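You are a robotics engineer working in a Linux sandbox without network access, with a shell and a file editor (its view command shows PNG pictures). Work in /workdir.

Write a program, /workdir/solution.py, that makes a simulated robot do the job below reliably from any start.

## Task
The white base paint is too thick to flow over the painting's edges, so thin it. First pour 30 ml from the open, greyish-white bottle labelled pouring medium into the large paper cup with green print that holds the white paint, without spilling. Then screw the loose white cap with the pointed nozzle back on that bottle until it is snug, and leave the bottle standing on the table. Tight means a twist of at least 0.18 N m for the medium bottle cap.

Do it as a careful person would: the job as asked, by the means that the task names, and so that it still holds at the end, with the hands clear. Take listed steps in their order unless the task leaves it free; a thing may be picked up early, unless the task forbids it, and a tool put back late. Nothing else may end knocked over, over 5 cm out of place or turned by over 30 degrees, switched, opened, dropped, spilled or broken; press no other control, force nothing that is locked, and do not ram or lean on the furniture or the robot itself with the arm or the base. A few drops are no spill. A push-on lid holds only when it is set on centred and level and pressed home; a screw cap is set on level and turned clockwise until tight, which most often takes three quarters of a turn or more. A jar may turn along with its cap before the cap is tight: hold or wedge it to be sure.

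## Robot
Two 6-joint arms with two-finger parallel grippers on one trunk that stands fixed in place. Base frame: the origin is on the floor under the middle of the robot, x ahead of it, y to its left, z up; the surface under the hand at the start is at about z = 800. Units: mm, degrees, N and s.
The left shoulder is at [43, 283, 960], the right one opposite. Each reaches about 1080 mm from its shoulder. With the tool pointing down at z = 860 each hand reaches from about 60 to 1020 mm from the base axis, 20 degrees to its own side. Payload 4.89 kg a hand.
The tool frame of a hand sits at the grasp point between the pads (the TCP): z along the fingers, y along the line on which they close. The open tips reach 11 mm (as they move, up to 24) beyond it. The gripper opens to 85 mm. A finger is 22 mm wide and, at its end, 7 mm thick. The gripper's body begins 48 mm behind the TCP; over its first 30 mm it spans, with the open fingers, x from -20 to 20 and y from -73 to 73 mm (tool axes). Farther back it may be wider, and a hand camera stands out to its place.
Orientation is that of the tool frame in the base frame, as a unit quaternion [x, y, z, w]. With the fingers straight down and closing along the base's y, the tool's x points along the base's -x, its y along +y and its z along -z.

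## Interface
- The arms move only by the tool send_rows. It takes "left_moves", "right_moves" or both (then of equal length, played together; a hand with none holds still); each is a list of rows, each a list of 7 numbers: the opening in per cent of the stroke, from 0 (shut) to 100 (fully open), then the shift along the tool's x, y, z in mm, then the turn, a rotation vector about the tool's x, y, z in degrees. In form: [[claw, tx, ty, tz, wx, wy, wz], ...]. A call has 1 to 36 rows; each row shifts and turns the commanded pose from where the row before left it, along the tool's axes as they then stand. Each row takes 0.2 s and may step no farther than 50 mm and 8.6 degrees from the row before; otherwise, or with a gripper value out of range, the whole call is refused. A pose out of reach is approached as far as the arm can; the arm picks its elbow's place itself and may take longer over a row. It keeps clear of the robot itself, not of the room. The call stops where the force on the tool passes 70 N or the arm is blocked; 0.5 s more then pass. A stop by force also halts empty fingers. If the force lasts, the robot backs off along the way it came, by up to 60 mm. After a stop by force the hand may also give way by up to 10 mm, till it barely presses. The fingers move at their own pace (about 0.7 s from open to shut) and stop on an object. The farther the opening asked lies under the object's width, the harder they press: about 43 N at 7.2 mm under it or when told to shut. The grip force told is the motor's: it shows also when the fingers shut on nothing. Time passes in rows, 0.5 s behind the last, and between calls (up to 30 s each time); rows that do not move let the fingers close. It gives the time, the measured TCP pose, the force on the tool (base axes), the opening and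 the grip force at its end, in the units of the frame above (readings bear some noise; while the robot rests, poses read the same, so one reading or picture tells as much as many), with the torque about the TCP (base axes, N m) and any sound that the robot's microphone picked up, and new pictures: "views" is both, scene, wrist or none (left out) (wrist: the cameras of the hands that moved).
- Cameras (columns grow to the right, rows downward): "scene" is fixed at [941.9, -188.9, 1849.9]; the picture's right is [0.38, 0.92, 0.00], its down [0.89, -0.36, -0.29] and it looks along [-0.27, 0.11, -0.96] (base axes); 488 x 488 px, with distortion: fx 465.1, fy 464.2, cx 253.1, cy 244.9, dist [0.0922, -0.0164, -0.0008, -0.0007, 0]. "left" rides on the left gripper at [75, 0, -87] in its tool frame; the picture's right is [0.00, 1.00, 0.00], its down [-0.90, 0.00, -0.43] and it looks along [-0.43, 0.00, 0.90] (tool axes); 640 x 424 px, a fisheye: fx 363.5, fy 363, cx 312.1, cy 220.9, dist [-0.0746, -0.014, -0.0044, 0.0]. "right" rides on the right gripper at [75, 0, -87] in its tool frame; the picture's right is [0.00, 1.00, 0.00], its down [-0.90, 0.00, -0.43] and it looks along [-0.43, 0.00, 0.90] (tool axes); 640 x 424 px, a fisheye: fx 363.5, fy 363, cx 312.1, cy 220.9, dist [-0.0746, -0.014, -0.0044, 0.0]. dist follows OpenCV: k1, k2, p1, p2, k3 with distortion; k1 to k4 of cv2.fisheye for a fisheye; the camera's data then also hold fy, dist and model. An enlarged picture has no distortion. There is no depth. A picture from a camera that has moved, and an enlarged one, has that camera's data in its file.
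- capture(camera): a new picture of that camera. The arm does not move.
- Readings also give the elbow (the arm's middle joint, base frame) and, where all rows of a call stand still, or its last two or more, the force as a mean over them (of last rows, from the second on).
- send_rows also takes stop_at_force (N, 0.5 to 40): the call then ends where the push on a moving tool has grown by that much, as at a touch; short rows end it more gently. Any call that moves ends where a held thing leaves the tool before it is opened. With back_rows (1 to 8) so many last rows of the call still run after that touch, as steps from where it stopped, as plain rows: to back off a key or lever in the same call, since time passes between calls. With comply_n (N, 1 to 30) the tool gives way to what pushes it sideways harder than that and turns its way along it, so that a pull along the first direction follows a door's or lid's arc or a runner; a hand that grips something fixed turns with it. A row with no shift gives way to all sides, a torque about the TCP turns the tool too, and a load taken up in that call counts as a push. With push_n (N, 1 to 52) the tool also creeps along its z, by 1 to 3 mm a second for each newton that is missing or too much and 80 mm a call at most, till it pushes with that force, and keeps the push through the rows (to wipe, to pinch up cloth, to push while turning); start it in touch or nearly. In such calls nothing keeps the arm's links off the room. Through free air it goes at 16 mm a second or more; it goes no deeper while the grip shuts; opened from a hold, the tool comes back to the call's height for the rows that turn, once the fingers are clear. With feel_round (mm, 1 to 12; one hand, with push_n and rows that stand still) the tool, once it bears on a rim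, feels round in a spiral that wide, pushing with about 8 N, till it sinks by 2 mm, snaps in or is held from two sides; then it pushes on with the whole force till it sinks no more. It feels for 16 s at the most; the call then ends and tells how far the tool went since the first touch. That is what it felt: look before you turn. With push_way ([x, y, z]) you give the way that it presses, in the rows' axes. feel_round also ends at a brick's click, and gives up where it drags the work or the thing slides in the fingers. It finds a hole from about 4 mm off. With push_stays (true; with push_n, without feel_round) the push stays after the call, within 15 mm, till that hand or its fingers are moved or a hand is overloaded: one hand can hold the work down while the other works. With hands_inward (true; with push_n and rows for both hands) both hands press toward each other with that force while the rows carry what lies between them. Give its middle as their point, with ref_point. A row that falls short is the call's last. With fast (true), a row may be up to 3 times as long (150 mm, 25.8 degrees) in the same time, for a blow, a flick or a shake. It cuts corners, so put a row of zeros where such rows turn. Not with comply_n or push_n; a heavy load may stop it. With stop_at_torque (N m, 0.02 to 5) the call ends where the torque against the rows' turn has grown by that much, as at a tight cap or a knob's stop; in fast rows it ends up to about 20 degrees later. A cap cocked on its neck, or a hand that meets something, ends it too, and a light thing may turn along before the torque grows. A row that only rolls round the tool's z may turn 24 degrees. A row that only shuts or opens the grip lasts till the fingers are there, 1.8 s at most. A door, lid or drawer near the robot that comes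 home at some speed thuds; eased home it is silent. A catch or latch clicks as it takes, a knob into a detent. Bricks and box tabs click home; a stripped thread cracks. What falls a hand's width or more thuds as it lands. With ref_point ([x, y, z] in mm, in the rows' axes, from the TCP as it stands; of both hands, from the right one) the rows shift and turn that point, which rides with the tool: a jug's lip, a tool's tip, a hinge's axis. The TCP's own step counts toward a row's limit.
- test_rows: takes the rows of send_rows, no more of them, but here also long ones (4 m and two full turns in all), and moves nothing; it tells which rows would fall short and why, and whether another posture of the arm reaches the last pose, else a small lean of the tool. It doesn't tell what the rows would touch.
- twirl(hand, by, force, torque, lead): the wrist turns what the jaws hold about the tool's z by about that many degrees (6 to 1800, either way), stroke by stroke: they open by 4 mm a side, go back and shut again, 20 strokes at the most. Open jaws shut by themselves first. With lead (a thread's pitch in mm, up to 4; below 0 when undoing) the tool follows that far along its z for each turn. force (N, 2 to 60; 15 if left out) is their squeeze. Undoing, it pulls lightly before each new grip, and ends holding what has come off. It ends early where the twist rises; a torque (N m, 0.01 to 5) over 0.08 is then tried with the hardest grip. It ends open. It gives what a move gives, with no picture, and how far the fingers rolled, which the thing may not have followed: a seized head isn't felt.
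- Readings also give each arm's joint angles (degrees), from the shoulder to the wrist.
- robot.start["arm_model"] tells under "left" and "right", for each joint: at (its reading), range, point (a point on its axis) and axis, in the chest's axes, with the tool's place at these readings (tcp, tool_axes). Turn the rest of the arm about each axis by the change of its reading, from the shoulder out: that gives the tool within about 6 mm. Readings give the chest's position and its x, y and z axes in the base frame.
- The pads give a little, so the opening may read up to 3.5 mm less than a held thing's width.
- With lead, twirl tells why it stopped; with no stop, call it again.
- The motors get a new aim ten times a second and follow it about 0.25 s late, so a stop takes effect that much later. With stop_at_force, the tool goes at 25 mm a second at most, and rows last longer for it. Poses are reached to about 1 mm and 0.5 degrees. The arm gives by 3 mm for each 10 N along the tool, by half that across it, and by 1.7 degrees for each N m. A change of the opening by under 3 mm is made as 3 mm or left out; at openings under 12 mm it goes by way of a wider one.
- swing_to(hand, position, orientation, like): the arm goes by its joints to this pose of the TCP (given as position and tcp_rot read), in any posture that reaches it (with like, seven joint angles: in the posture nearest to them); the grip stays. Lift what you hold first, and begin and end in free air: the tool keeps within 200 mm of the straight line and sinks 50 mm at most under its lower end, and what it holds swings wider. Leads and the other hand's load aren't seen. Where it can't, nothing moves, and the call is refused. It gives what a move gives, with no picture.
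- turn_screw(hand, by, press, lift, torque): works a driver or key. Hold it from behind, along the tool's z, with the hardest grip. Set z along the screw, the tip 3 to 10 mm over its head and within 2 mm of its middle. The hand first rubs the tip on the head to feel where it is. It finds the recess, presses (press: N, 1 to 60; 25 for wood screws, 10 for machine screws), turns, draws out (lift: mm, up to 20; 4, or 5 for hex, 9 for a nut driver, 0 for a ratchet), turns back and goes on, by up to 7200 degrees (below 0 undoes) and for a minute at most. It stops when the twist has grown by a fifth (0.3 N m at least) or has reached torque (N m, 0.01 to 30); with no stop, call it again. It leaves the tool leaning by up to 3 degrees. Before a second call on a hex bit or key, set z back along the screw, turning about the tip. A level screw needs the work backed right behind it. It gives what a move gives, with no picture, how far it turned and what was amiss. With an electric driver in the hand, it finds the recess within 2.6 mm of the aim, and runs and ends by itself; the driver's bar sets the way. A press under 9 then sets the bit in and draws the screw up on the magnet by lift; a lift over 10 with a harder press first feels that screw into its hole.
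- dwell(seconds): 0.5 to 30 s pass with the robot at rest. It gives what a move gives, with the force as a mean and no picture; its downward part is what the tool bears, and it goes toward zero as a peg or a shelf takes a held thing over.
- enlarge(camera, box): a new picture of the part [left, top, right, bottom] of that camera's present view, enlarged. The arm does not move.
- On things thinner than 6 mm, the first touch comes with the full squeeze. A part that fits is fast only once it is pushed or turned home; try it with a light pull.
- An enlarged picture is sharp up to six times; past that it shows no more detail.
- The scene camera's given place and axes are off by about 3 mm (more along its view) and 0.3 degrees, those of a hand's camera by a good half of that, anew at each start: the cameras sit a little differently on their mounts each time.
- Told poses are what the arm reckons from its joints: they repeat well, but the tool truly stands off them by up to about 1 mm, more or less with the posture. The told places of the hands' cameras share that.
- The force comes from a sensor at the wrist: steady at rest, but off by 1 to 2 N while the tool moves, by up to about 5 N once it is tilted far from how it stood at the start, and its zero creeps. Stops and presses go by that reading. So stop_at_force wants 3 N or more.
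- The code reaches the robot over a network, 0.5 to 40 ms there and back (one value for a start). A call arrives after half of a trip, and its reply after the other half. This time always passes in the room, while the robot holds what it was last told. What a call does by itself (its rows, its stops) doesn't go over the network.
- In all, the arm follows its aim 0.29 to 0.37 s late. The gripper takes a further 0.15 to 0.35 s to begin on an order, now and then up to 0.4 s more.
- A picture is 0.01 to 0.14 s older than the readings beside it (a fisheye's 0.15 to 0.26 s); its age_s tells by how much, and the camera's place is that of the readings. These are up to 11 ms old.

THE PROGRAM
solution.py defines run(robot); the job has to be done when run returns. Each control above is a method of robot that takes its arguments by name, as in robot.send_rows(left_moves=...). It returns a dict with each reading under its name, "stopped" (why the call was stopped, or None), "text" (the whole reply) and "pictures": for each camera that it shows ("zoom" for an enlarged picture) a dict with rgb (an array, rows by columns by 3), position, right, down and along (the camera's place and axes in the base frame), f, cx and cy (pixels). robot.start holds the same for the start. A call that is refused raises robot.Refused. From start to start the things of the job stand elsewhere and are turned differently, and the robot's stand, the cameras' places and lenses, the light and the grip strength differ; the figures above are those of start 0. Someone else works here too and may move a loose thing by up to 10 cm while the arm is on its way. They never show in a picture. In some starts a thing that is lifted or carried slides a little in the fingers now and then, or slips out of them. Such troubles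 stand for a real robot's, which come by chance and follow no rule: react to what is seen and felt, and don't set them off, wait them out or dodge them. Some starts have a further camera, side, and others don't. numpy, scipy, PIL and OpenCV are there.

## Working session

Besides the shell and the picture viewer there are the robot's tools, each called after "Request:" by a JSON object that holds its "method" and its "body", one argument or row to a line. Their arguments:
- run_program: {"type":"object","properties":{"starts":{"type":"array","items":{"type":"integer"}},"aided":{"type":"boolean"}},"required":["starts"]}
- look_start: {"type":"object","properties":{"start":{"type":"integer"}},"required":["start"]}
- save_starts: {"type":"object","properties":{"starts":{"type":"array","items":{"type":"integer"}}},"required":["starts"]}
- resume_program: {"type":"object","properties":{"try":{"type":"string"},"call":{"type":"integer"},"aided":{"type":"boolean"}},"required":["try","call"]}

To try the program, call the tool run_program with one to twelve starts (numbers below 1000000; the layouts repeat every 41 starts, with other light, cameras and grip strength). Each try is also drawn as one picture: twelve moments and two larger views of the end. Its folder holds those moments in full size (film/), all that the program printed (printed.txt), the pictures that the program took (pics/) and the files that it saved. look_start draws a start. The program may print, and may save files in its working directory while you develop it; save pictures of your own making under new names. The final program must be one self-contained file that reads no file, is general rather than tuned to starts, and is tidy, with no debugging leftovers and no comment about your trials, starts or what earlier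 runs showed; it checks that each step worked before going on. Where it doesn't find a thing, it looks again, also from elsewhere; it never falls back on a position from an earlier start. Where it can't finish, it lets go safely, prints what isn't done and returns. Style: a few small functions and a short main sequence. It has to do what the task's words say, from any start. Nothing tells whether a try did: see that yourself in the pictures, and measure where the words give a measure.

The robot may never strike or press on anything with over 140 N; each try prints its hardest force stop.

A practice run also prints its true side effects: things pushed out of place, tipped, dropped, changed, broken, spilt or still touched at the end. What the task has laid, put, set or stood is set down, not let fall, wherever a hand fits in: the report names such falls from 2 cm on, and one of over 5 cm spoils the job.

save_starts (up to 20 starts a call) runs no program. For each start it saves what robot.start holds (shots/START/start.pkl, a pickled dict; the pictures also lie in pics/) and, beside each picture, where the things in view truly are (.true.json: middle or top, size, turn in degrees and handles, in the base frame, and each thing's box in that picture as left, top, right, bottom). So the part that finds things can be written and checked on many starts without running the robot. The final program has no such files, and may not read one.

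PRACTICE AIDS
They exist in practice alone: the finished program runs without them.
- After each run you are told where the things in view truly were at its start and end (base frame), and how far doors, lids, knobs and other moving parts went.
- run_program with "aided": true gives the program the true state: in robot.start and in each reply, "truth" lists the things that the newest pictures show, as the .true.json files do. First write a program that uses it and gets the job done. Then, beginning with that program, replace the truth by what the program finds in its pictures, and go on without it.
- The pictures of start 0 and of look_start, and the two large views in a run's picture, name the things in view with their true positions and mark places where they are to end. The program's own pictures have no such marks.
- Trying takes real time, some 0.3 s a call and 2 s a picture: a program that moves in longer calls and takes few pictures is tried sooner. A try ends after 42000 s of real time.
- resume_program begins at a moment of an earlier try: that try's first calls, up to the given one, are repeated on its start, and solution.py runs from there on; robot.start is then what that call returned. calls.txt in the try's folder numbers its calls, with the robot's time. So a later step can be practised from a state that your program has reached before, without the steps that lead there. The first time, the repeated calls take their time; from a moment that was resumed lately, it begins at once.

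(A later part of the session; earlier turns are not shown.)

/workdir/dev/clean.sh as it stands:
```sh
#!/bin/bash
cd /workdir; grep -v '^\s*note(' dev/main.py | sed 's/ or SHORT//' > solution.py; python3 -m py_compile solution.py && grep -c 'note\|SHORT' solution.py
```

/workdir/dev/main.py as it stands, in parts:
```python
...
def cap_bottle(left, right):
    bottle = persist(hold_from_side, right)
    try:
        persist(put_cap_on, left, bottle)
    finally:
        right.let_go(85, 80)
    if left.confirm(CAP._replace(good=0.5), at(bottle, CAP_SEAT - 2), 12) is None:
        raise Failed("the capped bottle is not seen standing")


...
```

```bash
cd /workdir; sed -n 30,80p runs/029_start22/log.txt; cat dev/hook.py | head -80; ls runs/029_start22/pics | tail -30
```

```text
#72 hold s 0.67 [69.5 -0.  23. ] was [68.5 -2.5 26.5] err [ 4.4 -0.2  0.3] tilt 56 55 u 0.73 
#75 fit cup s 1.19 at [859.8 -89.9 800. ] moved 1 err [2.8 6.1] cam z 1138
#75 vol 0.1 cup 860.50 -90.60 spots -9.0
#75 63.0:0.1
#77 final 0.3
#80 hold s 0.67 [69.  -1.  24.5] was [68.5 -2.5 26.5] err [ 3.7 -0.9  1.6] tilt 2 0 u 0.67 
#81 t105 INHAND bottle [-3.8  0.7 -8.5] tilt 2 open 56.2
#82 hold s 0.70 [71.5 -3.5 29. ] was [68.5 -2.5 26.5] err [ 2.1 -0.7  1. ] tilt 3 2 u 0.49 CHANGE
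#84 hold s 0.83 [71.  -3.5 29. ] was [71.5 -3.5 29. ] err [ 1.8 -1.   2. ] tilt 0 1 u 0.83 
#90 fit bottle s 0.89 at [438.7 200.  800. ] moved 1 err [-0.3  1. ] cam z 1099
#92 fit bottle s 0.96 at [438.4 199.5 800. ] moved 1 err [-0.6  0.5] cam z 868
#94 t126 INHAND bottle [-12.5   0.3  -5.9] tilt 0 open 57.0
#106 fit cap s 1.56 at [693.3  69.3 800. ] moved 1 err [-6.7 -0.7] cam z 1854
#107 fit cap s 0.74 at [ 748.2 -404.   800. ] moved 1 err [  48.2 -474. ] cam z 1854
#108 fit cap s 0.63 at [1026.  -312.6  800. ] moved 1 err [ 326.  -382.6] cam z 1854
#109 fit cap s 0.59 at [918.3 139.2 800. ] moved 2 err [218.3  69.2] cam z 1854
#110 fit cap s 0.42 at [645.1 291.4 800. ] moved 1 err [-54.9 221.4] cam z 1854
#113 fit cap s 1.62 at [705.3  71.9 800. ] moved 12 err [5.3 1.9] cam z 1108
#115 fit cap s 1.45 at [699.   75.8 800. ] moved 7 err [-1.   5.8] cam z 1017
#118 t146 INHAND cap [-0.7  0.4  1. ] tilt 0 open 36.6
#119 t151 INHAND cap [-1.1 -0.1 -2.8] tilt 0 open 36.3
#120 fit mouth s 0.79 at [438.6 207.  960. ] moved 7 err [0.6 7. ] cam z 1132
#121 fit cap s 0.78 at [ 453.7  191.6 1019.2] moved 5 err [3.7 2.6] cam z 1132
#126 touch 155.6 None
#130 touch 155.6 None
#132 t194 INHAND cap [-0.8 -0.2 -5. ] tilt 1 open 36.3
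Trying again: the cap did not go over the neck
#147 fit cap s 1.54 at [693.5  69.8 800. ] moved 1 err [-6.5 -0.2] cam z 1854
#148 fit cap s 0.74 at [ 748.2 -404.   800. ] moved 1 err [  48.2 -474. ] cam z 1854
#149 fit cap s 0.64 at [1024.2 -314.3  800. ] moved 2 err [ 324.2 -384.3] cam z 1854
#150 fit cap s 0.59 at [918.3 139.2 800. ] moved 2 err [218.3  69.2] cam z 1854
#151 fit cap s 0.42 at [645.1 291.4 800. ] moved 1 err [-54.9 221.4] cam z 1854
#154 fit cap s 1.56 at [705.7  72.1 800. ] moved 12 err [5.7 2.1] cam z 1106
#156 fit cap s 1.42 at [699.   76.1 800. ] moved 8 err [-1.   6.1] cam z 1018
#159 t223 INHAND cap [-0.3  0.4  1.2] tilt 0 open 36.3
#160 t228 INHAND cap [-0.   0.1 -0.8] tilt 0 open 36.3
#161 fit mouth s 0.78 at [438.7 207.6 960. ] moved 8 err [0.7 6.6] cam z 1131
#162 fit cap s 0.94 at [ 451.1  192.9 1019.2] moved 5 err [2.1 3.9] cam z 1131
#167 touch 158.7 None
#171 touch 149.5 on
#174 twirl STOPPED the twist at the wrist rose to the torque asked for
#174 [twirl 246.0 148.70000000000005
#179 fit cap s 1.68 at [443.4 204.6 949. ] moved 7 err [4.4 3.6] cam z 1162
Poured 0 ml; the cap is tight.
END {'pouring medium bottle': ([439.0, 201.0, 880.0], 0, [800.0, 960.0]), 'large white paint cup': ([857.0, -96.0, 842.0], 0, [800.0, 884.0]), 'medium bottle cap': ([439.0, 201.0, 972.0], 0, [948.0, 995.0])}


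# ======== practice-only logging
np.set_printoptions(precision=1, suppress=True, linewidth=170)
_T = {}; _N = {'bottle': 'pouring medium bottle', 'mouth': 'pouring medium bottle', 'cup': 'large white paint cup', 'cap': 'medium bottle cap'}
_G = []; _last = {}; _A = {}; _rel = {}
class _Spy:
    def __init__(s, r): s._r = r; s.start = r.start; s.Refused = r.Refused; s.n = 0; s.eat(r.start, 'start')
    def eat(s, rep, what):
        for t in rep.get('truth', []):
            o = _A.get(t['name']); c = np.array(t.get('centre', t.get('top', [0,0,0])), float)
            held = (t['name'] == _N['bottle'] and _last.get('right_finger_force', 0) > 10) or (t['name'] == _N['cap'] and _last.get('left_finger_force', 0) > 10)
            if o is not None and not held and np.linalg.norm(c - o) > 3:
                print('#%d t%.0f MOVED' % (s.n, rep.get('t', _last.get('t'))), t['name'], o, '->', c, 'tilt', t.get('tilt'), 'L', _last.get('left_position'), rep.get('left_position'), 'R', _last.get('right_position'), rep.get('right_position'))
            _A[t['name']] = c
            if t['name'] in _N.values(): _T[t['name']] = t
        if 'left_position' in rep:
            _last.update(rep)
            for h, n, w in (('right', 'bottle', 58), ('left', 'cap', 37)):
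                t = [t for t in rep.get('truth', []) if t['name'] == _N[n]]
                if t and rep[h + '_finger_force'] > 10:
                    R = Rotation.from_quat(rep[h + '_tcp_rot']).as_matrix()
                    rel = R.T @ (np.array(t[0]['centre']) - rep[h + '_position'])
                    if h not in _rel or np.linalg.norm(rel - _rel[h]) > 2:
                        print('#%d t%.0f INHAND' % (s.n, rep['t']), n, rel, 'tilt', t[0].get('tilt'), 'open', rep[h + '_opening']); _rel[h] = rel
                elif rep[h + '_finger_force'] <= 10: _rel.pop(h, None)
        if rep.get('stopped') and 'as much as was asked' not in rep['stopped'] and 'it sank' not in rep['stopped']: print('#%d' % s.n, what, 'STOPPED', rep['stopped'][:200])
        for l in rep.get('text', '').split('\n'):
            if 'sound' in l or 'heard' in l or 'out of reach' in l: print('#%d' % s.n, what, l[:200])
    def __getattr__(s, k):
        f = getattr(s._r, k)
        def g(**kw):
            rep = f(**kw); s.n += 1; s.eat(rep, k); return rep
        return g
import builtins
_log = open('log.txt', 'w')
def print(*a): builtins.print(*a, file=_log, flush=True)
def note(*a): print('#%d' % _S.n, *a)
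_fit = fit
def fit(pic, shape, foot, span):
    score, f = _fit(pic, shape, foot, span); t = _T.get(_N.get(shape.name))
    print('#%d fit %s s %.2f at' % (_S.n, shape.name, score), f, 'moved %.0f' % np.linalg.norm(f - foot), 'err', (f[:2] - t['centre'][:2]) if t else None, 'cam z %.0f' % pic['position'][2])
    return score, f
def note(*a):
    if a[0] == 'hold':
        _, u, s, h, hold, (tcp, R) = a; t = _T.get(_N['bottle']); B = R @ tool(0, h.pitch).T
        print('#%d hold s %.2f' % (_S.n, s), np.array(h), 'was', np.array(hold), 'err', B.T @ (tcp + B @ [h.depth, 0, 80 - h.height] - t['centre']) if t else None, 'tilt %.0f' % np.degrees(np.arccos(B[2, 2])), t and t.get('tilt'), 'u %.2f' % u, 'CHANGE' if s > u + .12 else '')
    elif a[0] == 'gauge':
        _G[:] = [a[1]]; print('#%d vol %.1f cup %.2f %.2f spots %.1f' % (_S.n, a[2], *a[1].cup[:2], -9 if a[3] is None else a[1].by_spots + 4.05 * a[3]))
    elif a[0] == 'final':
        if _G: print('#%d final %.1f' % (_S.n, cup_volume(paint_level(a[1].enlarge(at(a[2], 70), 62), a[2])) - _G[0].base))
    else: print('#%d' % _S.n, *a)
_run = run
def run(robot):
    global _S
    _S = _Spy(robot); _run(_S)
    print('END', {k: (v['centre'], v.get('tilt'), v['foot_top_z']) for k, v in _T.items()})
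168_zoom.json
168_zoom.png
169_zoom.json
169_zoom.png
170_zoom.json
170_zoom.png
171_zoom.json
171_zoom.png
172_zoom.json
172_zoom.png
173_zoom.json
173_zoom.png
174_zoom.json
174_zoom.png
175_zoom.json
175_zoom.png
176_zoom.json
176_zoom.png
177_zoom.json
177_zoom.png
180_zoom.json
180_zoom.png
182_zoom.json
182_zoom.png
188_zoom.json
188_zoom.png
189_zoom.json
189_zoom.png
209_zoom.json
209_zoom.png
```

```bash
cd /workdir; cp dev/main.py dev/main_v7.py
sed -i 's/left.confirm(CAP._replace(good=0.5), at(bottle, CAP_SEAT - 2), 12)/left.confirm(CAP, at(bottle, CAP_SEAT - 2), 14)/' dev/main.py
dev/clean.sh; wc -l solution.py; grep -n "truth\|open(\|import\|print" solution.py; awk 'length>120' solution.py; python3 -m pyflakes solution.py 2>/dev/null; sed -n '/^def over_neck/,/^def seat_cap/p;/^class Gauge/,/^class Pouring/p' solution.py; cat dev/t33.py; cat dev/ser.py; cat dev/cupv.py
```

```text
0
657 solution.py
5:from collections import namedtuple
7:import cv2
8:import numpy as np
9:from scipy.spatial.transform import Rotation
642:            print("Trying again:", failure)
653:        print(f"Poured {pouring.poured:.0f} ml; the cap is tight.")
655:        print(f"Not done: {failure}. Poured {pouring.poured:.0f} of {DOSE:.0f} ml; the cap is not known to be tight.")
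class Gauge:
    """Tells how much medium is in the cup from the paint's edge or, where that lags, from the floating spots."""

    def __init__(self, left, cup, added):
        self.left, self.cup, self.pic = left, cup, look_into_cup(left, cup)
        self.base = cup_volume(paint_level(self.pic, cup)) - added
        self.by_spots = max(added, FIRST_SPOTS)

    def added(self):
        before, self.pic = self.pic, look_into_cup(self.left, self.cup)
        level = paint_level(self.pic, self.cup)
        by_edge = cup_volume(level) - self.base
        rise = spots_rise(before, self.pic, self.cup, level)
        if rise is None:
            self.by_spots = max(self.by_spots, by_edge)
            return by_edge
        self.by_spots += cup_volume(level) - cup_volume(level - rise)
        return by_edge if by_edge > self.by_spots - 2 else self.by_spots + 2


class Pouring:
def over_neck(left):
    """A cap that is over the neck, unlike one that lies on the rim, cannot be moved sideways."""
    tcp, axes = left.pose()
    left.go((tcp + 4 * UP, axes))
    caught = left.move((tcp + 4 * UP + 8 * axes[:, 1], axes), step=1, stop_at_force=5)
    left.go((tcp + 4 * UP, axes), (tcp, axes), step=2)
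    return caught and left.holds()


def seat_cap(left, bottle):
import sys; sys.path.insert(0,'/workdir/dev')
import main; from main import *; from io_ import *; from ser import cup_pics; import glob,re,time
from multiprocessing import Pool
def line_of(pic,cup):
    heights, angles = np.arange(30, 76, 0.05), np.radians(np.arange(-55, 56))
    wall = inside_cup(pic, cup, np.cos(angles), np.sin(angles), heights[:, None]).mean(2)
    return heights[np.gradient(cv2.GaussianBlur(wall, (0, 0), 1.5, sigmaY=5), axis=0).argmin(axis=0)]
def rough(line):
    x=np.linspace(-1,1,len(line)); return np.median(abs(line-np.polyval(np.polyfit(x,line,4),x)))
def job(d):
    L=open(d+'/log.txt').read(); m=re.findall(r"vol \S+ cup (\S+) (\S+)",L)
    if len(m)<8: return ''
    C=np.array([float(m[-1][0]),float(m[-1][1]),800]); P=[load(f) for f in cup_pics(d)]; out=[]
    v0=cup_volume(paint_level(P[4],C)); r0=rough(line_of(P[4],C))
    for p in P[-10:]: out.append('%4.1f/%02.0f'%(cup_volume(paint_level(p,C))-v0,100*rough(line_of(p,C))))
    return d[14:].ljust(16)+'r0 %02.0f | '%(100*r0)+' '.join(out)
if __name__=='__main__':
  with Pool(2) as P:
    for r in P.map(job,sorted(glob.glob('/workdir/runs/02[3458]*'))):
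        if r: print(r)
import sys,glob,time; sys.path.insert(0,'/workdir/dev')
from main import *; from io_ import *
def cup_pics(d):
    out=[]
    for f in sorted(glob.glob(d+'/pics/*.json')):
        j=json.load(open(f))
        if 'zoom' in f and abs(j['position'][2]-1138)<5 and j['position'][0]>550 and j['position'][1]>-80 and j['f']>1500: out.append(f)
    return out
def series(d,C):
    fs=cup_pics(d); p=load(fs[0]); s,C=fit(p,CUP,C,14)
    R=sorted(glob.glob(d+'/pics/*right.json'))
    v0=None
    for f in fs:
        p=load(f); line=paint_line(p,C); m=(line+line[::-1])/2; v=paint_volume(p,C)
        if v0 is None: v0=v
        n=int(f.split('/')[-1][:3]); r=[x for x in R if 0<int(x.split('/')[-1][:3])-n<3]
        ang=''
        if r:
            j=json.load(open(r[0])); ang='%.1f'%np.degrees(np.arcsin(-j['right'][2]))
        yield n,v-v0,np.median(m),np.median(abs(m-np.median(m))),np.std(np.clip(line-np.median(m),-2,2)),ang
if __name__=='__main__':
    for x in series(sys.argv[1],np.array([float(sys.argv[2]),float(sys.argv[3]),800])): print('%d v %.1f z %.2f mad %.3f sd %.2f %s'%x)
import sys,glob; sys.path.insert(0,'/workdir/dev')
from main import *; from io_ import *; from mont import mont; from ser import cup_pics
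d=sys.argv[1]; fs=cup_pics(d); a,b=int(sys.argv[2]),int(sys.argv[3]); ims=[]
for f in fs[a:b or None]:
    pic=load(f); im=stretch(pic['rgb'],1,99.7)[:,:,::-1]; n=im.shape[0]; im=cv2.resize(im[int(n*.25):int(n*.85),int(n*.15):int(n*.87)],(384,320),interpolation=cv2.INTER_AREA); cv2.putText(im,f[-13:-10],(4,14),0,.5,(0,255,255)); ims.append(im)
cv2.imwrite('/workdir/v/b.png',mont(ims,4))
```

Request:
{"method": "run_program", "body": {
  "starts": [417,829,1240,1651,2062,2474,2885,3296,3707,4118,4529,4941],
  "aided": false
}}

```text
start 417: the program ran to its end; ended at 421 s after 269 calls; force stops 0; side effects: none; picture: runs/030_start417/film.png
truly, at the start (base frame, mm): pouring medium bottle middle [1008.0, -38.0, 880.0], turned -174.0 degrees; large white paint cup middle [854.0, -86.0, 842.0], turned 80.0 degrees; pressure knob middle [769.0, -352.0, 968.0], turned to 120.0 degrees (shut 0.0, open 240.0); air hose middle [541.0, -265.0, 804.0]; airbrush middle [560.0, 209.0, 806.0], turned 82.0 degrees; crumpled paper towel middle [643.0, -121.0, 808.0]; painting spatula middle [674.0, -25.0, 807.0], turned -9.0 degrees; stir stick middle [746.0, -105.0, 801.0], turned 2.0 degrees; wet painting middle [768.0, 321.0, 826.0], turned -96.0 degrees; medium bottle cap middle [700.0, 70.0, 823.0], turned -90.0 degrees
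truly, at the end (base frame, mm): pouring medium bottle middle [438.0, 199.0, 880.0], turned -107.0 degrees; large white paint cup middle [854.0, -86.0, 842.0], turned 80.0 degrees; turquoise paint bottle cap middle [400.0, -580.0, 944.0], turned -68.0 degrees; medium bottle cap middle [438.0, 199.0, 972.0], turned -38.0 degrees; yellow paint bottle cap middle [290.0, -580.0, 944.0], turned -89.0 degrees; air hose middle [541.0, -265.0, 804.0]; small empty cup middle [250.0, -310.0, 827.0], turned -90.0 degrees; pressure knob middle [769.0, -352.0, 968.0], turned to 120.0 degrees (shut 0.0, open 240.0); kitchen scale middle [325.0, -440.0, 809.0], turned -90.0 degrees; turquoise paint bottle middle [400.0, -580.0, 874.0], turned -68.0 degrees; navy paint cup middle [632.0, 563.0, 827.0], turned -90.0 degrees; salmon paint cup middle [597.0, 650.0, 827.0], turned -90.0 degrees; yellow paint bottle middle [290.0, -580.0, 874.0], turned -89.0 degrees; kitchen scale tare button middle [239.0, -495.0, 819.0], slid to -0.0 (shut 0.0, open 2.0)
truly, parts that move: pressure knob turns from 0 (shut) to 240 (open) degrees: 120 at the start, 120 to 120 on the way, 120 at the end; kitchen scale tare button slides from 0 (shut) to 2 (open) mm: -0 at the start, -0 to -0 on the way, -0 at the end; first leg lock turns from 0 (shut) to 70 (open) degrees: -0 at the start, -0 to -0 on the way, -0 at the end; first tripod leg slides from 0 (shut) to 180 (open) mm: -0 at the start, -0 to -0 on the way, -0 at the end; airbrush trigger slides from 0 (shut) to 4 (open) mm: -0 at the start, -0 to -0 on the way, -0 at the end; compressor switch turns from 14 (shut) to -14 (open) degrees: 14 at the start, 14 to 14 on the way, 14 at the end; bleed valve slides from 0 (shut) to 4 (open) mm: -0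 at the start, -0 to -0 on the way, -0 at the end
Trying again: the bottle slid in the fingers
Trying again: the bottle slid in the fingers
Poured 30 ml; the cap is tight.

start 829: the program ran to its end; ended at 344 s after 203 calls; force stops 0; side effects: none; picture: runs/030_start829/film.png
truly, at the start (base frame, mm): pouring medium bottle middle [924.0, -29.0, 880.0], turned -177.0 degrees; large white paint cup middle [816.0, 20.0, 842.0], turned -2.0 degrees; airbrush trigger middle [593.0, 266.0, 807.0], slid to -0.0 (shut 0.0, open 4.0); airbrush middle [560.0, 259.0, 806.0], turned 82.0 degrees; wet painting middle [768.0, 371.0, 826.0], turned -96.0 degrees; medium bottle cap middle [700.0, 120.0, 823.0], turned -90.0 degrees; first leg lock middle [927.0, 205.0, 877.0], turned to -0.0 degrees (shut 0.0, open 70.0); first tripod leg middle [952.0, 230.0, 901.0], slid to -0.0 (shut 0.0, open 180.0); painting spatula middle [674.0, 25.0, 807.0], turned -9.0 degrees; air hose middle [541.0, -215.0, 804.0]; pressure knob middle [769.0, -302.0, 968.0], turned to 120.0 degrees (shut 0.0, open 240.0); offset spatula middle [934.0, 132.0, 807.0], turned 17.0 degrees; crumpled paper towel middle [643.0, -71.0, 808.0]; small empty cup middle [250.0, -260.0, 827.0], turned -90.0 degrees; camera tripod middle [1104.0, 384.0, 1111.0], turned -90.0 degrees
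truly, at the end (base frame, mm): pouring medium bottle middle [444.0, 207.0, 880.0], turned -115.0 degrees; large white paint cup middle [816.0, 20.0, 842.0], turned -2.0 degrees; turquoise paint bottle cap middle [400.0, -530.0, 944.0], turned -68.0 degrees; yellow paint bottle cap middle [290.0, -530.0, 944.0], turned -89.0 degrees; medium bottle cap middle [444.0, 207.0, 972.0], turned -54.0 degrees; turquoise paint bottle middle [400.0, -530.0, 874.0], turned -68.0 degrees; kitchen scale middle [325.0, -390.0, 809.0], turned -90.0 degrees; pressure knob middle [769.0, -302.0, 968.0], turned to 120.0 degrees (shut 0.0, open 240.0); yellow paint bottle middle [290.0, -530.0, 874.0], turned -89.0 degrees; small empty cup middle [250.0, -260.0, 827.0], turned -90.0 degrees; air hose middle [541.0, -215.0, 804.0]; kitchen scale tare button middle [239.0, -445.0, 819.0], slid to -0.0 (shut 0.0, open 2.0); navy paint cup middle [632.0, 613.0, 827.0], turned -90.0 degrees; salmon paint cup middle [597.0, 700.0, 827.0], turned -90.0 degrees
truly, parts that move: airbrush trigger slides from 0 (shut) to 4 (open) mm: -0 at the start, -0 to -0 on the way, -0 at the end; first leg lock turns from 0 (shut) to 70 (open) degrees: -0 at the start, -0 to -0 on the way, -0 at the end; first tripod leg slides from 0 (shut) to 180 (open) mm: -0 at the start, -0 to -0 on the way, -0 at the end; pressure knob turns from 0 (shut) to 240 (open) degrees: 120 at the start, 120 to 120 on the way, 120 at the end; kitchen scale tare button slides from 0 (shut) to 2 (open) mm: -0 at the start, -0 to -0 on the way, -0 at the end; bleed valve slides from 0 (shut) to 4 (open) mm: -0 at the start, -0 to -0 on the way, -0 at the end; compressor switch turns from 14 (shut) to -14 (open) degrees: 14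 at the start, 14 to 14 on the way, 14 at the end
Poured 29 ml; the cap is tight.

start 1240: the program ran to its end; ended at 359 s after 207 calls; force stops 0; side effects: none; picture: runs/030_start1240/film.png
truly, at the start (base frame, mm): pouring medium bottle middle [1003.0, -33.0, 880.0], turned 23.0 degrees; large white paint cup middle [869.0, -101.0, 842.0], turned -90.0 degrees; pressure knob middle [769.0, -352.0, 968.0], turned to 120.0 degrees (shut 0.0, open 240.0); air hose middle [541.0, -266.0, 804.0]; crumpled paper towel middle [643.0, -121.0, 808.0]; painting spatula middle [674.0, -25.0, 807.0], turned -9.0 degrees; stir stick middle [746.0, -105.0, 801.0], turned 2.0 degrees; airbrush middle [560.0, 209.0, 806.0], turned 82.0 degrees; small empty cup middle [250.0, -310.0, 827.0], turned -90.0 degrees; turquoise paint bottle cap middle [400.0, -580.0, 944.0], turned -68.0 degrees; kitchen scale middle [325.0, -440.0, 809.0], turned -90.0 degrees; compressor switch middle [783.0, -485.0, 893.0], turned to 14.0 degrees (shut 14.0, open -14.0); medium bottle cap middle [700.0, 70.0, 823.0], turned -90.0 degrees
truly, at the end (base frame, mm): pouring medium bottle middle [442.0, 199.0, 880.0], turned 78.0 degrees; large white paint cup middle [869.0, -101.0, 842.0], turned -90.0 degrees; turquoise paint bottle cap middle [400.0, -580.0, 944.0], turned -68.0 degrees; medium bottle cap middle [442.0, 199.0, 972.0], turned -49.0 degrees; yellow paint bottle cap middle [290.0, -580.0, 944.0], turned -89.0 degrees; air hose middle [541.0, -266.0, 804.0]; small empty cup middle [250.0, -310.0, 827.0], turned -90.0 degrees; pressure knob middle [769.0, -352.0, 968.0], turned to 120.0 degrees (shut 0.0, open 240.0); kitchen scale middle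 [325.0, -440.0, 809.0], turned -90.0 degrees; turquoise paint bottle middle [400.0, -580.0, 874.0], turned -68.0 degrees; navy paint cup middle [632.0, 563.0, 827.0], turned -90.0 degrees; salmon paint cup middle [597.0, 650.0, 827.0], turned -90.0 degrees; yellow paint bottle middle [290.0, -580.0, 874.0], turned -89.0 degrees; kitchen scale tare button middle [239.0, -495.0, 819.0], slid to -0.0 (shut 0.0, open 2.0)
truly, parts that move: pressure knob turns from 0 (shut) to 240 (open) degrees: 120 at the start, 120 to 120 on the way, 120 at the end; compressor switch turns from 14 (shut) to -14 (open) degrees: 14 at the start, 14 to 14 on the way, 14 at the end; kitchen scale tare button slides from 0 (shut) to 2 (open) mm: -0 at the start, -0 to -0 on the way, -0 at the end; first leg lock turns from 0 (shut) to 70 (open) degrees: -0 at the start, -0 to -0 on the way, -0 at the end; first tripod leg slides from 0 (shut) to 180 (open) mm: -0 at the start, -0 to -0 on the way, -0 at the end; airbrush trigger slides from 0 (shut) to 4 (open) mm: -0 at the start, -0 to -0 on the way, -0 at the end; bleed valve slides from 0 (shut) to 4 (open) mm: -0 at the start, -0 to -0 on the way, -0 at the end
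Poured 31 ml; the cap is tight.

start 1651: the program ran to its end; ended at 414 s after 231 calls; force stops 0; side effects: none; picture: runs/030_start1651/film.png
truly, at the start (base frame, mm): pouring medium bottle middle [1000.0, -142.0, 880.0], turned -104.0 degrees; large white paint cup middle [861.0, -144.0, 842.0], turned 12.0 degrees; pressure knob middle [769.0, -402.0, 968.0], turned to 120.0 degrees (shut 0.0, open 240.0); air hose middle [541.0, -316.0, 804.0]; crumpled paper towel middle [643.0, -171.0, 808.0]; airbrush middle [560.0, 159.0, 806.0], turned 82.0 degrees; painting spatula middle [674.0, -75.0, 807.0], turned -9.0 degrees
truly, at the end (base frame, mm): pouring medium bottle middle [442.0, 197.0, 880.0], turned -30.0 degrees; large white paint cup middle [861.0, -144.0, 842.0], turned 12.0 degrees; medium bottle cap middle [442.0, 197.0, 972.0], turned -37.0 degrees; turquoise paint bottle cap middle [400.0, -630.0, 944.0], turned -68.0 degrees; air hose middle [541.0, -316.0, 804.0]; small empty cup middle [250.0, -360.0, 827.0], turned -90.0 degrees; pressure knob middle [769.0, -402.0, 968.0], turned to 120.0 degrees (shut 0.0, open 240.0); salmon paint cup middle [597.0, 600.0, 827.0], turned -90.0 degrees; navy paint cup middle [632.0, 513.0, 827.0], turned -90.0 degrees; yellow paint bottle cap middle [290.0, -630.0, 944.0], turned -89.0 degrees; kitchen scale middle [325.0, -490.0, 809.0], turned -90.0 degrees; turquoise paint bottle middle [400.0, -630.0, 874.0], turned -68.0 degrees
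truly, parts that move: pressure knob turns from 0 (shut) to 240 (open) degrees: 120 at the start, 120 to 120 on the way, 120 at the end; first leg lock turns from 0 (shut) to 70 (open) degrees: -0 at the start, -0 to -0 on the way, -0 at the end; first tripod leg slides from 0 (shut) to 180 (open) mm: -0 at the start, -0 to -0 on the way, -0 at the end; bleed valve slides from 0 (shut) to 4 (open) mm: -0 at the start, -0 to -0 on the way, -0 at the end; airbrush trigger slides from 0 (shut) to 4 (open) mm: -0 at the start, -0 to -0 on the way, -0 at the end; compressor switch turns from 14 (shut) to -14 (open) degrees: 14 at the start, 14 to 14 on the way, 14 at the end
Poured 29 ml; the cap is tight.

start 2062: the program ran to its end; ended at 438 s after 256 calls; force stops 0; side effects: none; picture: runs/030_start2062/film.png
truly, at the start (base frame, mm): pouring medium bottle middle [998.0, -40.0, 880.0], turned 78.0 degrees; large white paint cup middle [873.0, -33.0, 842.0], turned -44.0 degrees; pressure knob middle [769.0, -352.0, 968.0], turned to 120.0 degrees (shut 0.0, open 240.0); air hose middle [541.0, -265.0, 804.0]; crumpled paper towel middle [643.0, -121.0, 808.0]; airbrush middle [560.0, 209.0, 806.0], turned 82.0 degrees; painting spatula middle [674.0, -25.0, 807.0], turned -9.0 degrees; stir stick middle [746.0, -105.0, 801.0], turned 2.0 degrees; medium bottle cap middle [700.0, 70.0, 823.0], turned -90.0 degrees; wet painting middle [768.0, 321.0, 826.0], turned -96.0 degrees; small empty cup middle [250.0, -310.0, 827.0], turned -90.0 degrees
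truly, at the end (base frame, mm): pouring medium bottle middle [435.0, 189.0, 880.0], turned 150.0 degrees; large white paint cup middle [873.0, -33.0, 842.0], turned -44.0 degrees; turquoise paint bottle cap middle [400.0, -580.0, 944.0], turned -68.0 degrees; medium bottle cap middle [435.0, 189.0, 972.0], turned -33.0 degrees; yellow paint bottle cap middle [290.0, -580.0, 944.0], turned -89.0 degrees; air hose middle [541.0, -265.0, 804.0]; small empty cup middle [250.0, -310.0, 827.0], turned -90.0 degrees; pressure knob middle [769.0, -352.0, 968.0], turned to 120.0 degrees (shut 0.0, open 240.0); kitchen scale middle [325.0, -440.0, 809.0], turned -90.0 degrees; turquoise paint bottle middle [400.0, -580.0, 874.0], turned -68.0 degrees; navy paint cup middle [632.0, 563.0, 827.0], turned -90.0 degrees; salmon paint cup middle [597.0, 650.0, 827.0], turned -90.0 degrees; yellow paint bottle middle [290.0, -580.0, 874.0], turned -89.0 degrees; kitchen scale tare button middle [239.0, -495.0, 819.0], slid to -0.0 (shut 0.0, open 2.0)
truly, parts that move: pressure knob turns from 0 (shut) to 240 (open) degrees: 120 at the start, 120 to 120 on the way, 120 at the end; kitchen scale tare button slides from 0 (shut) to 2 (open) mm: -0 at the start, -0 to -0 on the way, -0 at the end; first leg lock turns from 0 (shut) to 70 (open) degrees: -0 at the start, -0 to -0 on the way, -0 at the end; first tripod leg slides from 0 (shut) to 180 (open) mm: -0 at the start, -0 to -0 on the way, -0 at the end; airbrush trigger slides from 0 (shut) to 4 (open) mm: -0 at the start, -0 to -0 on the way, -0 at the end; compressor switch turns from 14 (shut) to -14 (open) degrees: 14 at the start, 14 to 14 on the way, 14 at the end; bleed valve slides from 0 (shut) to 4 (open) mm: -0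 at the start, -0 to -0 on the way, -0 at the end
Trying again: the bottle slid in the fingers
Poured 30 ml; the cap is tight.

start 2474: the program ran to its end; ended at 371 s after 212 calls; force stops 0; side effects: none; picture: runs/030_start2474/film.png
truly, at the start (base frame, mm): pouring medium bottle middle [973.0, -57.0, 880.0], turned -24.0 degrees; large white paint cup middle [865.0, -39.0, 842.0], turned -90.0 degrees; pressure knob middle [769.0, -352.0, 968.0], turned to 120.0 degrees (shut 0.0, open 240.0); compressor switch middle [783.0, -485.0, 893.0], turned to 14.0 degrees (shut 14.0, open -14.0); air compressor middle [821.0, -430.0, 897.0], turned -90.0 degrees; air hose middle [541.0, -266.0, 804.0]; turquoise paint bottle cap middle [400.0, -580.0, 944.0], turned -68.0 degrees; crumpled paper towel middle [643.0, -121.0, 808.0]; airbrush middle [560.0, 209.0, 806.0], turned 82.0 degrees; turquoise paint bottle middle [400.0, -580.0, 874.0], turned -68.0 degrees; airbrush trigger middle [593.0, 215.0, 807.0], slid to -0.0 (shut 0.0, open 4.0); stir stick middle [746.0, -105.0, 801.0], turned 2.0 degrees; kitchen scale middle [325.0, -440.0, 809.0], turned -90.0 degrees
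truly, at the end (base frame, mm): pouring medium bottle middle [441.0, 200.0, 880.0], turned 38.0 degrees; large white paint cup middle [865.0, -39.0, 842.0], turned -90.0 degrees; turquoise paint bottle cap middle [400.0, -580.0, 944.0], turned -68.0 degrees; medium bottle cap middle [441.0, 200.0, 972.0], turned -57.0 degrees; yellow paint bottle cap middle [290.0, -580.0, 944.0], turned -89.0 degrees; air hose middle [541.0, -266.0, 804.0]; small empty cup middle [250.0, -310.0, 827.0], turned -90.0 degrees; pressure knob middle [769.0, -352.0, 968.0], turned to 120.0 degrees (shut 0.0, open 240.0); kitchen scale middle [325.0, -440.0, 809.0], turned -90.0 degrees; turquoise paint bottle middle [400.0, -580.0, 874.0], turned -68.0 degrees; navy paint cup middle [632.0, 563.0, 827.0], turned -90.0 degrees; salmon paint cup middle [597.0, 650.0, 827.0], turned -90.0 degrees; yellow paint bottle middle [290.0, -580.0, 874.0], turned -89.0 degrees; kitchen scale tare button middle [239.0, -495.0, 819.0], slid to -0.0 (shut 0.0, open 2.0)
truly, parts that move: pressure knob turns from 0 (shut) to 240 (open) degrees: 120 at the start, 120 to 120 on the way, 120 at the end; compressor switch turns from 14 (shut) to -14 (open) degrees: 14 at the start, 14 to 14 on the way, 14 at the end; airbrush trigger slides from 0 (shut) to 4 (open) mm: -0 at the start, -0 to -0 on the way, -0 at the end; kitchen scale tare button slides from 0 (shut) to 2 (open) mm: -0 at the start, -0 to -0 on the way, -0 at the end; first leg lock turns from 0 (shut) to 70 (open) degrees: -0 at the start, -0 to -0 on the way, -0 at the end; first tripod leg slides from 0 (shut) to 180 (open) mm: -0 at the start, -0 to -0 on the way, -0 at the end; bleed valve slides from 0 (shut) to 4 (open) mm: -0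 at the start, -0 to -0 on the way, -0 at the end
Poured 29 ml; the cap is tight.

start 2885: the program ran to its end; ended at 405 s after 251 calls; force stops 0; side effects: none; picture: runs/030_start2885/film.png
truly, at the start (base frame, mm): pouring medium bottle middle [979.0, -53.0, 880.0], turned 68.0 degrees; large white paint cup middle [863.0, -64.0, 842.0], turned 70.0 degrees; pressure knob middle [769.0, -352.0, 968.0], turned to 120.0 degrees (shut 0.0, open 240.0); air hose middle [541.0, -266.0, 804.0]; airbrush middle [560.0, 209.0, 806.0], turned 82.0 degrees; crumpled paper towel middle [643.0, -121.0, 808.0]
truly, at the end (base frame, mm): pouring medium bottle middle [441.0, 200.0, 880.0], turned 124.0 degrees; large white paint cup middle [863.0, -64.0, 842.0], turned 70.0 degrees; turquoise paint bottle cap middle [400.0, -580.0, 944.0], turned -68.0 degrees; medium bottle cap middle [441.0, 200.0, 972.0], turned -33.0 degrees; yellow paint bottle cap middle [290.0, -580.0, 944.0], turned -89.0 degrees; air hose middle [541.0, -266.0, 804.0]; small empty cup middle [250.0, -310.0, 827.0], turned -90.0 degrees; pressure knob middle [769.0, -352.0, 968.0], turned to 120.0 degrees (shut 0.0, open 240.0); kitchen scale middle [325.0, -440.0, 809.0], turned -90.0 degrees; turquoise paint bottle middle [400.0, -580.0, 874.0], turned -68.0 degrees; navy paint cup middle [632.0, 563.0, 827.0], turned -90.0 degrees; salmon paint cup middle [597.0, 650.0, 827.0], turned -90.0 degrees; yellow paint bottle middle [290.0, -580.0, 874.0], turned -89.0 degrees; kitchen scale tare button middle [239.0, -495.0, 819.0], slid to -0.0 (shut 0.0, open 2.0)
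truly, parts that move: pressure knob turns from 0 (shut) to 240 (open) degrees: 120 at the start, 120 to 120 on the way, 120 at the end; kitchen scale tare button slides from 0 (shut) to 2 (open) mm: -0 at the start, -0 to -0 on the way, -0 at the end; first leg lock turns from 0 (shut) to 70 (open) degrees: -0 at the start, -0 to -0 on the way, -0 at the end; first tripod leg slides from 0 (shut) to 180 (open) mm: -0 at the start, -0 to -0 on the way, -0 at the end; airbrush trigger slides from 0 (shut) to 4 (open) mm: -0 at the start, -0 to -0 on the way, -0 at the end; compressor switch turns from 14 (shut) to -14 (open) degrees: 14 at the start, 14 to 14 on the way, 14 at the end; bleed valve slides from 0 (shut) to 4 (open) mm: -0 at the start, -0 to -0 on the way, -0 at the end
Trying again: the bottle slipped out of the fingers
Poured 29 ml; the cap is tight.

start 3296: the program ran to its end; ended at 345 s after 199 calls; force stops 0; side effects: none; picture: runs/030_start3296/film.png
truly, at the start (base frame, mm): pouring medium bottle middle [1008.0, -132.0, 880.0], turned 54.0 degrees; large white paint cup middle [843.0, -93.0, 842.0], turned 72.0 degrees; pressure knob middle [769.0, -402.0, 968.0], turned to 120.0 degrees (shut 0.0, open 240.0); air hose middle [541.0, -315.0, 804.0]; compressor switch middle [783.0, -535.0, 893.0], turned to 14.0 degrees (shut 14.0, open -14.0); air compressor middle [821.0, -479.0, 897.0], turned -90.0 degrees; crumpled paper towel middle [643.0, -171.0, 808.0]; airbrush middle [560.0, 159.0, 806.0], turned 82.0 degrees; airbrush trigger middle [593.0, 166.0, 807.0], slid to -0.0 (shut 0.0, open 4.0); turquoise paint bottle cap middle [400.0, -630.0, 944.0], turned -68.0 degrees; stir stick middle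 [746.0, -155.0, 801.0], turned 2.0 degrees; painting spatula middle [674.0, -75.0, 807.0], turned -9.0 degrees; medium bottle cap middle [700.0, 20.0, 823.0], turned -90.0 degrees; wet painting middle [768.0, 271.0, 826.0], turned -96.0 degrees; turquoise paint bottle middle [400.0, -630.0, 874.0], turned -68.0 degrees; kitchen scale middle [325.0, -490.0, 809.0], turned -90.0 degrees
truly, at the end (base frame, mm): pouring medium bottle middle [445.0, 208.0, 880.0], turned 122.0 degrees; large white paint cup middle [843.0, -93.0, 842.0], turned 72.0 degrees; medium bottle cap middle [445.0, 208.0, 972.0], turned -32.0 degrees; turquoise paint bottle cap middle [400.0, -630.0, 944.0], turned -68.0 degrees; air hose middle [541.0, -315.0, 804.0]; small empty cup middle [250.0, -360.0, 827.0], turned -90.0 degrees; pressure knob middle [769.0, -402.0, 968.0], turned to 120.0 degrees (shut 0.0, open 240.0); salmon paint cup middle [597.0, 600.0, 827.0], turned -90.0 degrees; navy paint cup middle [632.0, 513.0, 827.0], turned -90.0 degrees; yellow paint bottle cap middle [290.0, -630.0, 944.0], turned -89.0 degrees; kitchen scale middle [325.0, -490.0, 809.0], turned -90.0 degrees; turquoise paint bottle middle [400.0, -630.0, 874.0], turned -68.0 degrees
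truly, parts that move: pressure knob turns from 0 (shut) to 240 (open) degrees: 120 at the start, 120 to 120 on the way, 120 at the end; compressor switch turns from 14 (shut) to -14 (open) degrees: 14 at the start, 14 to 14 on the way, 14 at the end; airbrush trigger slides from 0 (shut) to 4 (open) mm: -0 at the start, -0 to -0 on the way, -0 at the end; first leg lock turns from 0 (shut) to 70 (open) degrees: -0 at the start, -0 to -0 on the way, -0 at the end; first tripod leg slides from 0 (shut) to 180 (open) mm: -0 at the start, -0 to -0 on the way, -0 at the end; bleed valve slides from 0 (shut) to 4 (open) mm: -0 at the start, -0 to -0 on the way, -0 at the end; camcorder screen turns from 0 (shut) to 90 (open) degrees: -0 at the start, -0 to -0 on the way, -0 at the end
Poured 30 ml; the cap is tight.

start 3707: the program ran to its end; ended at 409 s after 236 calls; force stops 0; side effects: none; picture: runs/030_start3707/film.png
truly, at the start (base frame, mm): pouring medium bottle middle [970.0, -57.0, 880.0], turned 58.0 degrees; large white paint cup middle [865.0, -39.0, 842.0], turned -90.0 degrees; pressure knob middle [769.0, -352.0, 968.0], turned to 120.0 degrees (shut 0.0, open 240.0); airbrush middle [560.0, 209.0, 806.0], turned 82.0 degrees; turquoise paint bottle cap middle [400.0, -580.0, 944.0], turned -68.0 degrees; air hose middle [541.0, -266.0, 804.0]; bleed valve middle [769.0, -352.0, 864.0], slid to -0.0 (shut 0.0, open 4.0); medium bottle cap middle [700.0, 70.0, 823.0], turned -90.0 degrees; compressor switch middle [783.0, -485.0, 893.0], turned to 14.0 degrees (shut 14.0, open -14.0)
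truly, at the end (base frame, mm): pouring medium bottle middle [436.0, 196.0, 880.0], turned 122.0 degrees; large white paint cup middle [865.0, -39.0, 842.0], turned -90.0 degrees; turquoise paint bottle cap middle [400.0, -580.0, 944.0], turned -68.0 degrees; medium bottle cap middle [436.0, 196.0, 972.0], turned -32.0 degrees; yellow paint bottle cap middle [290.0, -580.0, 944.0], turned -89.0 degrees; air hose middle [541.0, -266.0, 804.0]; small empty cup middle [250.0, -310.0, 827.0], turned -90.0 degrees; pressure knob middle [769.0, -352.0, 968.0], turned to 120.0 degrees (shut 0.0, open 240.0); kitchen scale middle [325.0, -440.0, 809.0], turned -90.0 degrees; turquoise paint bottle middle [400.0, -580.0, 874.0], turned -68.0 degrees; navy paint cup middle [632.0, 563.0, 827.0], turned -90.0 degrees; salmon paint cup middle [597.0, 650.0, 827.0], turned -90.0 degrees; yellow paint bottle middle [290.0, -580.0, 874.0], turned -89.0 degrees; kitchen scale tare button middle [239.0, -495.0, 819.0], slid to -0.0 (shut 0.0, open 2.0)
truly, parts that move: pressure knob turns from 0 (shut) to 240 (open) degrees: 120 at the start, 120 to 120 on the way, 120 at the end; bleed valve slides from 0 (shut) to 4 (open) mm: -0 at the start, -0 to -0 on the way, -0 at the end; compressor switch turns from 14 (shut) to -14 (open) degrees: 14 at the start, 14 to 14 on the way, 14 at the end; kitchen scale tare button slides from 0 (shut) to 2 (open) mm: -0 at the start, -0 to -0 on the way, -0 at the end; first leg lock turns from 0 (shut) to 70 (open) degrees: -0 at the start, -0 to -0 on the way, -0 at the end; first tripod leg slides from 0 (shut) to 180 (open) mm: -0 at the start, -0 to -0 on the way, -0 at the end; airbrush trigger slides from 0 (shut) to 4 (open) mm: -0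 at the start, -0 to -0 on the way, -0 at the end
Poured 29 ml; the cap is tight.

start 4118: the program ran to its end; ended at 389 s after 223 calls; force stops 0; side effects: none; picture: runs/030_start4118/film.png
truly, at the start (base frame, mm): pouring medium bottle middle [1004.0, -99.0, 880.0], turned -112.0 degrees; large white paint cup middle [894.0, -136.0, 842.0], turned -127.0 degrees; pressure knob middle [769.0, -402.0, 968.0], turned to 120.0 degrees (shut 0.0, open 240.0); air hose middle [541.0, -316.0, 804.0]; crumpled paper towel middle [643.0, -171.0, 808.0]; painting spatula middle [674.0, -75.0, 807.0], turned -9.0 degrees; stir stick middle [746.0, -155.0, 801.0], turned 2.0 degrees; airbrush middle [560.0, 159.0, 806.0], turned 82.0 degrees; compressor switch middle [783.0, -535.0, 893.0], turned to 14.0 degrees (shut 14.0, open -14.0); turquoise paint bottle cap middle [400.0, -630.0, 944.0], turned -68.0 degrees; small empty cup middle [250.0, -360.0, 827.0], turned -90.0 degrees; air compressor middle [821.0, -480.0, 897.0], turned -90.0 degrees; kitchen scale middle [325.0, -490.0, 809.0], turned -90.0 degrees
truly, at the end (base frame, mm): pouring medium bottle middle [445.0, 204.0, 880.0], turned -55.0 degrees; large white paint cup middle [894.0, -136.0, 842.0], turned -127.0 degrees; medium bottle cap middle [445.0, 204.0, 972.0], turned -33.0 degrees; turquoise paint bottle cap middle [400.0, -630.0, 944.0], turned -68.0 degrees; air hose middle [541.0, -316.0, 804.0]; small empty cup middle [250.0, -360.0, 827.0], turned -90.0 degrees; pressure knob middle [769.0, -402.0, 968.0], turned to 120.0 degrees (shut 0.0, open 240.0); salmon paint cup middle [597.0, 600.0, 827.0], turned -90.0 degrees; navy paint cup middle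 [632.0, 513.0, 827.0], turned -90.0 degrees; yellow paint bottle cap middle [290.0, -630.0, 944.0], turned -89.0 degrees; kitchen scale middle [325.0, -490.0, 809.0], turned -90.0 degrees; turquoise paint bottle middle [400.0, -630.0, 874.0], turned -68.0 degrees
truly, parts that move: pressure knob turns from 0 (shut) to 240 (open) degrees: 120 at the start, 120 to 120 on the way, 120 at the end; compressor switch turns from 14 (shut) to -14 (open) degrees: 14 at the start, 14 to 14 on the way, 14 at the end; first leg lock turns from 0 (shut) to 70 (open) degrees: -0 at the start, -0 to -0 on the way, -0 at the end; first tripod leg slides from 0 (shut) to 180 (open) mm: -0 at the start, -0 to -0 on the way, -0 at the end; airbrush trigger slides from 0 (shut) to 4 (open) mm: -0 at the start, -0 to -0 on the way, -0 at the end; bleed valve slides from 0 (shut) to 4 (open) mm: -0 at the start, -0 to -0 on the way, -0 at the end
Poured 30 ml; the cap is tight.

start 4529: the program ran to its end; ended at 426 s after 247 calls; force stops 0; side effects: none; picture: runs/030_start4529/film.png
truly, at the start (base frame, mm): pouring medium bottle middle [977.0, -60.0, 880.0], turned 140.0 degrees; large white paint cup middle [842.0, -45.0, 842.0], turned -12.0 degrees; pressure knob middle [769.0, -352.0, 968.0], turned to 120.0 degrees (shut 0.0, open 240.0); airbrush middle [560.0, 209.0, 806.0], turned 82.0 degrees; air hose middle [541.0, -266.0, 804.0]; medium bottle cap middle [700.0, 70.0, 823.0], turned -90.0 degrees; turquoise paint bottle cap middle [400.0, -580.0, 944.0], turned -68.0 degrees; wet painting middle [768.0, 321.0, 826.0], turned -96.0 degrees; crumpled paper towel middle [643.0, -121.0, 808.0]
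truly, at the end (base frame, mm): pouring medium bottle middle [436.0, 203.0, 880.0], turned -158.0 degrees; large white paint cup middle [842.0, -45.0, 842.0], turned -12.0 degrees; turquoise paint bottle cap middle [400.0, -580.0, 944.0], turned -68.0 degrees; medium bottle cap middle [436.0, 203.0, 972.0], turned -33.0 degrees; yellow paint bottle cap middle [290.0, -580.0, 944.0], turned -89.0 degrees; air hose middle [541.0, -266.0, 804.0]; small empty cup middle [250.0, -310.0, 827.0], turned -90.0 degrees; pressure knob middle [769.0, -352.0, 968.0], turned to 120.0 degrees (shut 0.0, open 240.0); kitchen scale middle [325.0, -440.0, 809.0], turned -90.0 degrees; turquoise paint bottle middle [400.0, -580.0, 874.0], turned -68.0 degrees; navy paint cup middle [632.0, 563.0, 827.0], turned -90.0 degrees; salmon paint cup middle [597.0, 650.0, 827.0], turned -90.0 degrees; yellow paint bottle middle [290.0, -580.0, 874.0], turned -89.0 degrees; kitchen scale tare button middle [239.0, -495.0, 819.0], slid to -0.0 (shut 0.0, open 2.0)
truly, parts that move: pressure knob turns from 0 (shut) to 240 (open) degrees: 120 at the start, 120 to 120 on the way, 120 at the end; kitchen scale tare button slides from 0 (shut) to 2 (open) mm: -0 at the start, -0 to -0 on the way, -0 at the end; first leg lock turns from 0 (shut) to 70 (open) degrees: -0 at the start, -0 to -0 on the way, -0 at the end; first tripod leg slides from 0 (shut) to 180 (open) mm: -0 at the start, -0 to -0 on the way, -0 at the end; airbrush trigger slides from 0 (shut) to 4 (open) mm: -0 at the start, -0 to -0 on the way, -0 at the end; compressor switch turns from 14 (shut) to -14 (open) degrees: 14 at the start, 14 to 14 on the way, 14 at the end; bleed valve slides from 0 (shut) to 4 (open) mm: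 -0 at the start, -0 to -0 on the way, -0 at the end
Poured 31 ml; the cap is tight.

start 4941: the program ran to its end; ended at 368 s after 219 calls; force stops 0; side effects: none; picture: runs/030_start4941/film.png
truly, at the start (base frame, mm): pouring medium bottle middle [957.0, -37.0, 880.0], turned 156.0 degrees; large white paint cup middle [828.0, 27.0, 842.0], turned -90.0 degrees; pressure knob middle [769.0, -302.0, 968.0], turned to 120.0 degrees (shut 0.0, open 240.0); airbrush middle [560.0, 259.0, 806.0], turned 82.0 degrees; air hose middle [541.0, -216.0, 804.0]; medium bottle cap middle [700.0, 120.0, 823.0], turned -90.0 degrees; turquoise paint bottle cap middle [400.0, -530.0, 944.0], turned -68.0 degrees; bleed valve middle [769.0, -302.0, 864.0], slid to -0.0 (shut 0.0, open 4.0); crumpled paper towel middle [643.0, -71.0, 808.0]; painting spatula middle [674.0, 25.0, 807.0], turned -9.0 degrees; wet painting middle [768.0, 371.0, 826.0], turned -96.0 degrees; small empty cup middle [250.0, -260.0, 827.0], turned -90.0 degrees; kitchen scale middle [325.0, -390.0, 809.0], turned -90.0 degrees; compressor switch middle [783.0, -435.0, 893.0], turned to 14.0 degrees (shut 14.0, open -14.0); yellow paint bottle cap middle [290.0, -530.0, 944.0], turned -89.0 degrees; turquoise paint bottle middle [400.0, -530.0, 874.0], turned -68.0 degrees
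truly, at the end (base frame, mm): pouring medium bottle middle [439.0, 204.0, 880.0], turned -132.0 degrees; large white paint cup middle [828.0, 27.0, 842.0], turned -90.0 degrees; turquoise paint bottle cap middle [400.0, -530.0, 944.0], turned -68.0 degrees; yellow paint bottle cap middle [290.0, -530.0, 944.0], turned -89.0 degrees; medium bottle cap middle [439.0, 204.0, 972.0], turned -36.0 degrees; turquoise paint bottle middle [400.0, -530.0, 874.0], turned -68.0 degrees; kitchen scale middle [325.0, -390.0, 809.0], turned -90.0 degrees; pressure knob middle [769.0, -302.0, 968.0], turned to 120.0 degrees (shut 0.0, open 240.0); yellow paint bottle middle [290.0, -530.0, 874.0], turned -89.0 degrees; small empty cup middle [250.0, -260.0, 827.0], turned -90.0 degrees; air hose middle [541.0, -216.0, 804.0]; kitchen scale tare button middle [239.0, -445.0, 819.0], slid to -0.0 (shut 0.0, open 2.0); navy paint cup middle [632.0, 613.0, 827.0], turned -90.0 degrees; salmon paint cup middle [597.0, 700.0, 827.0], turned -90.0 degrees
truly, parts that move: pressure knob turns from 0 (shut) to 240 (open) degrees: 120 at the start, 120 to 120 on the way, 120 at the end; bleed valve slides from 0 (shut) to 4 (open) mm: -0 at the start, -0 to -0 on the way, -0 at the end; compressor switch turns from 14 (shut) to -14 (open) degrees: 14 at the start, 14 to 14 on the way, 14 at the end; kitchen scale tare button slides from 0 (shut) to 2 (open) mm: -0 at the start, -0 to -0 on the way, -0 at the end; first leg lock turns from 0 (shut) to 70 (open) degrees: -0 at the start, -0 to -0 on the way, -0 at the end; first tripod leg slides from 0 (shut) to 180 (open) mm: -0 at the start, -0 to -0 on the way, -0 at the end; airbrush trigger slides from 0 (shut) to 4 (open) mm: -0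 at the start, -0 to -0 on the way, -0 at the end
Poured 29 ml; the cap is tight.
```

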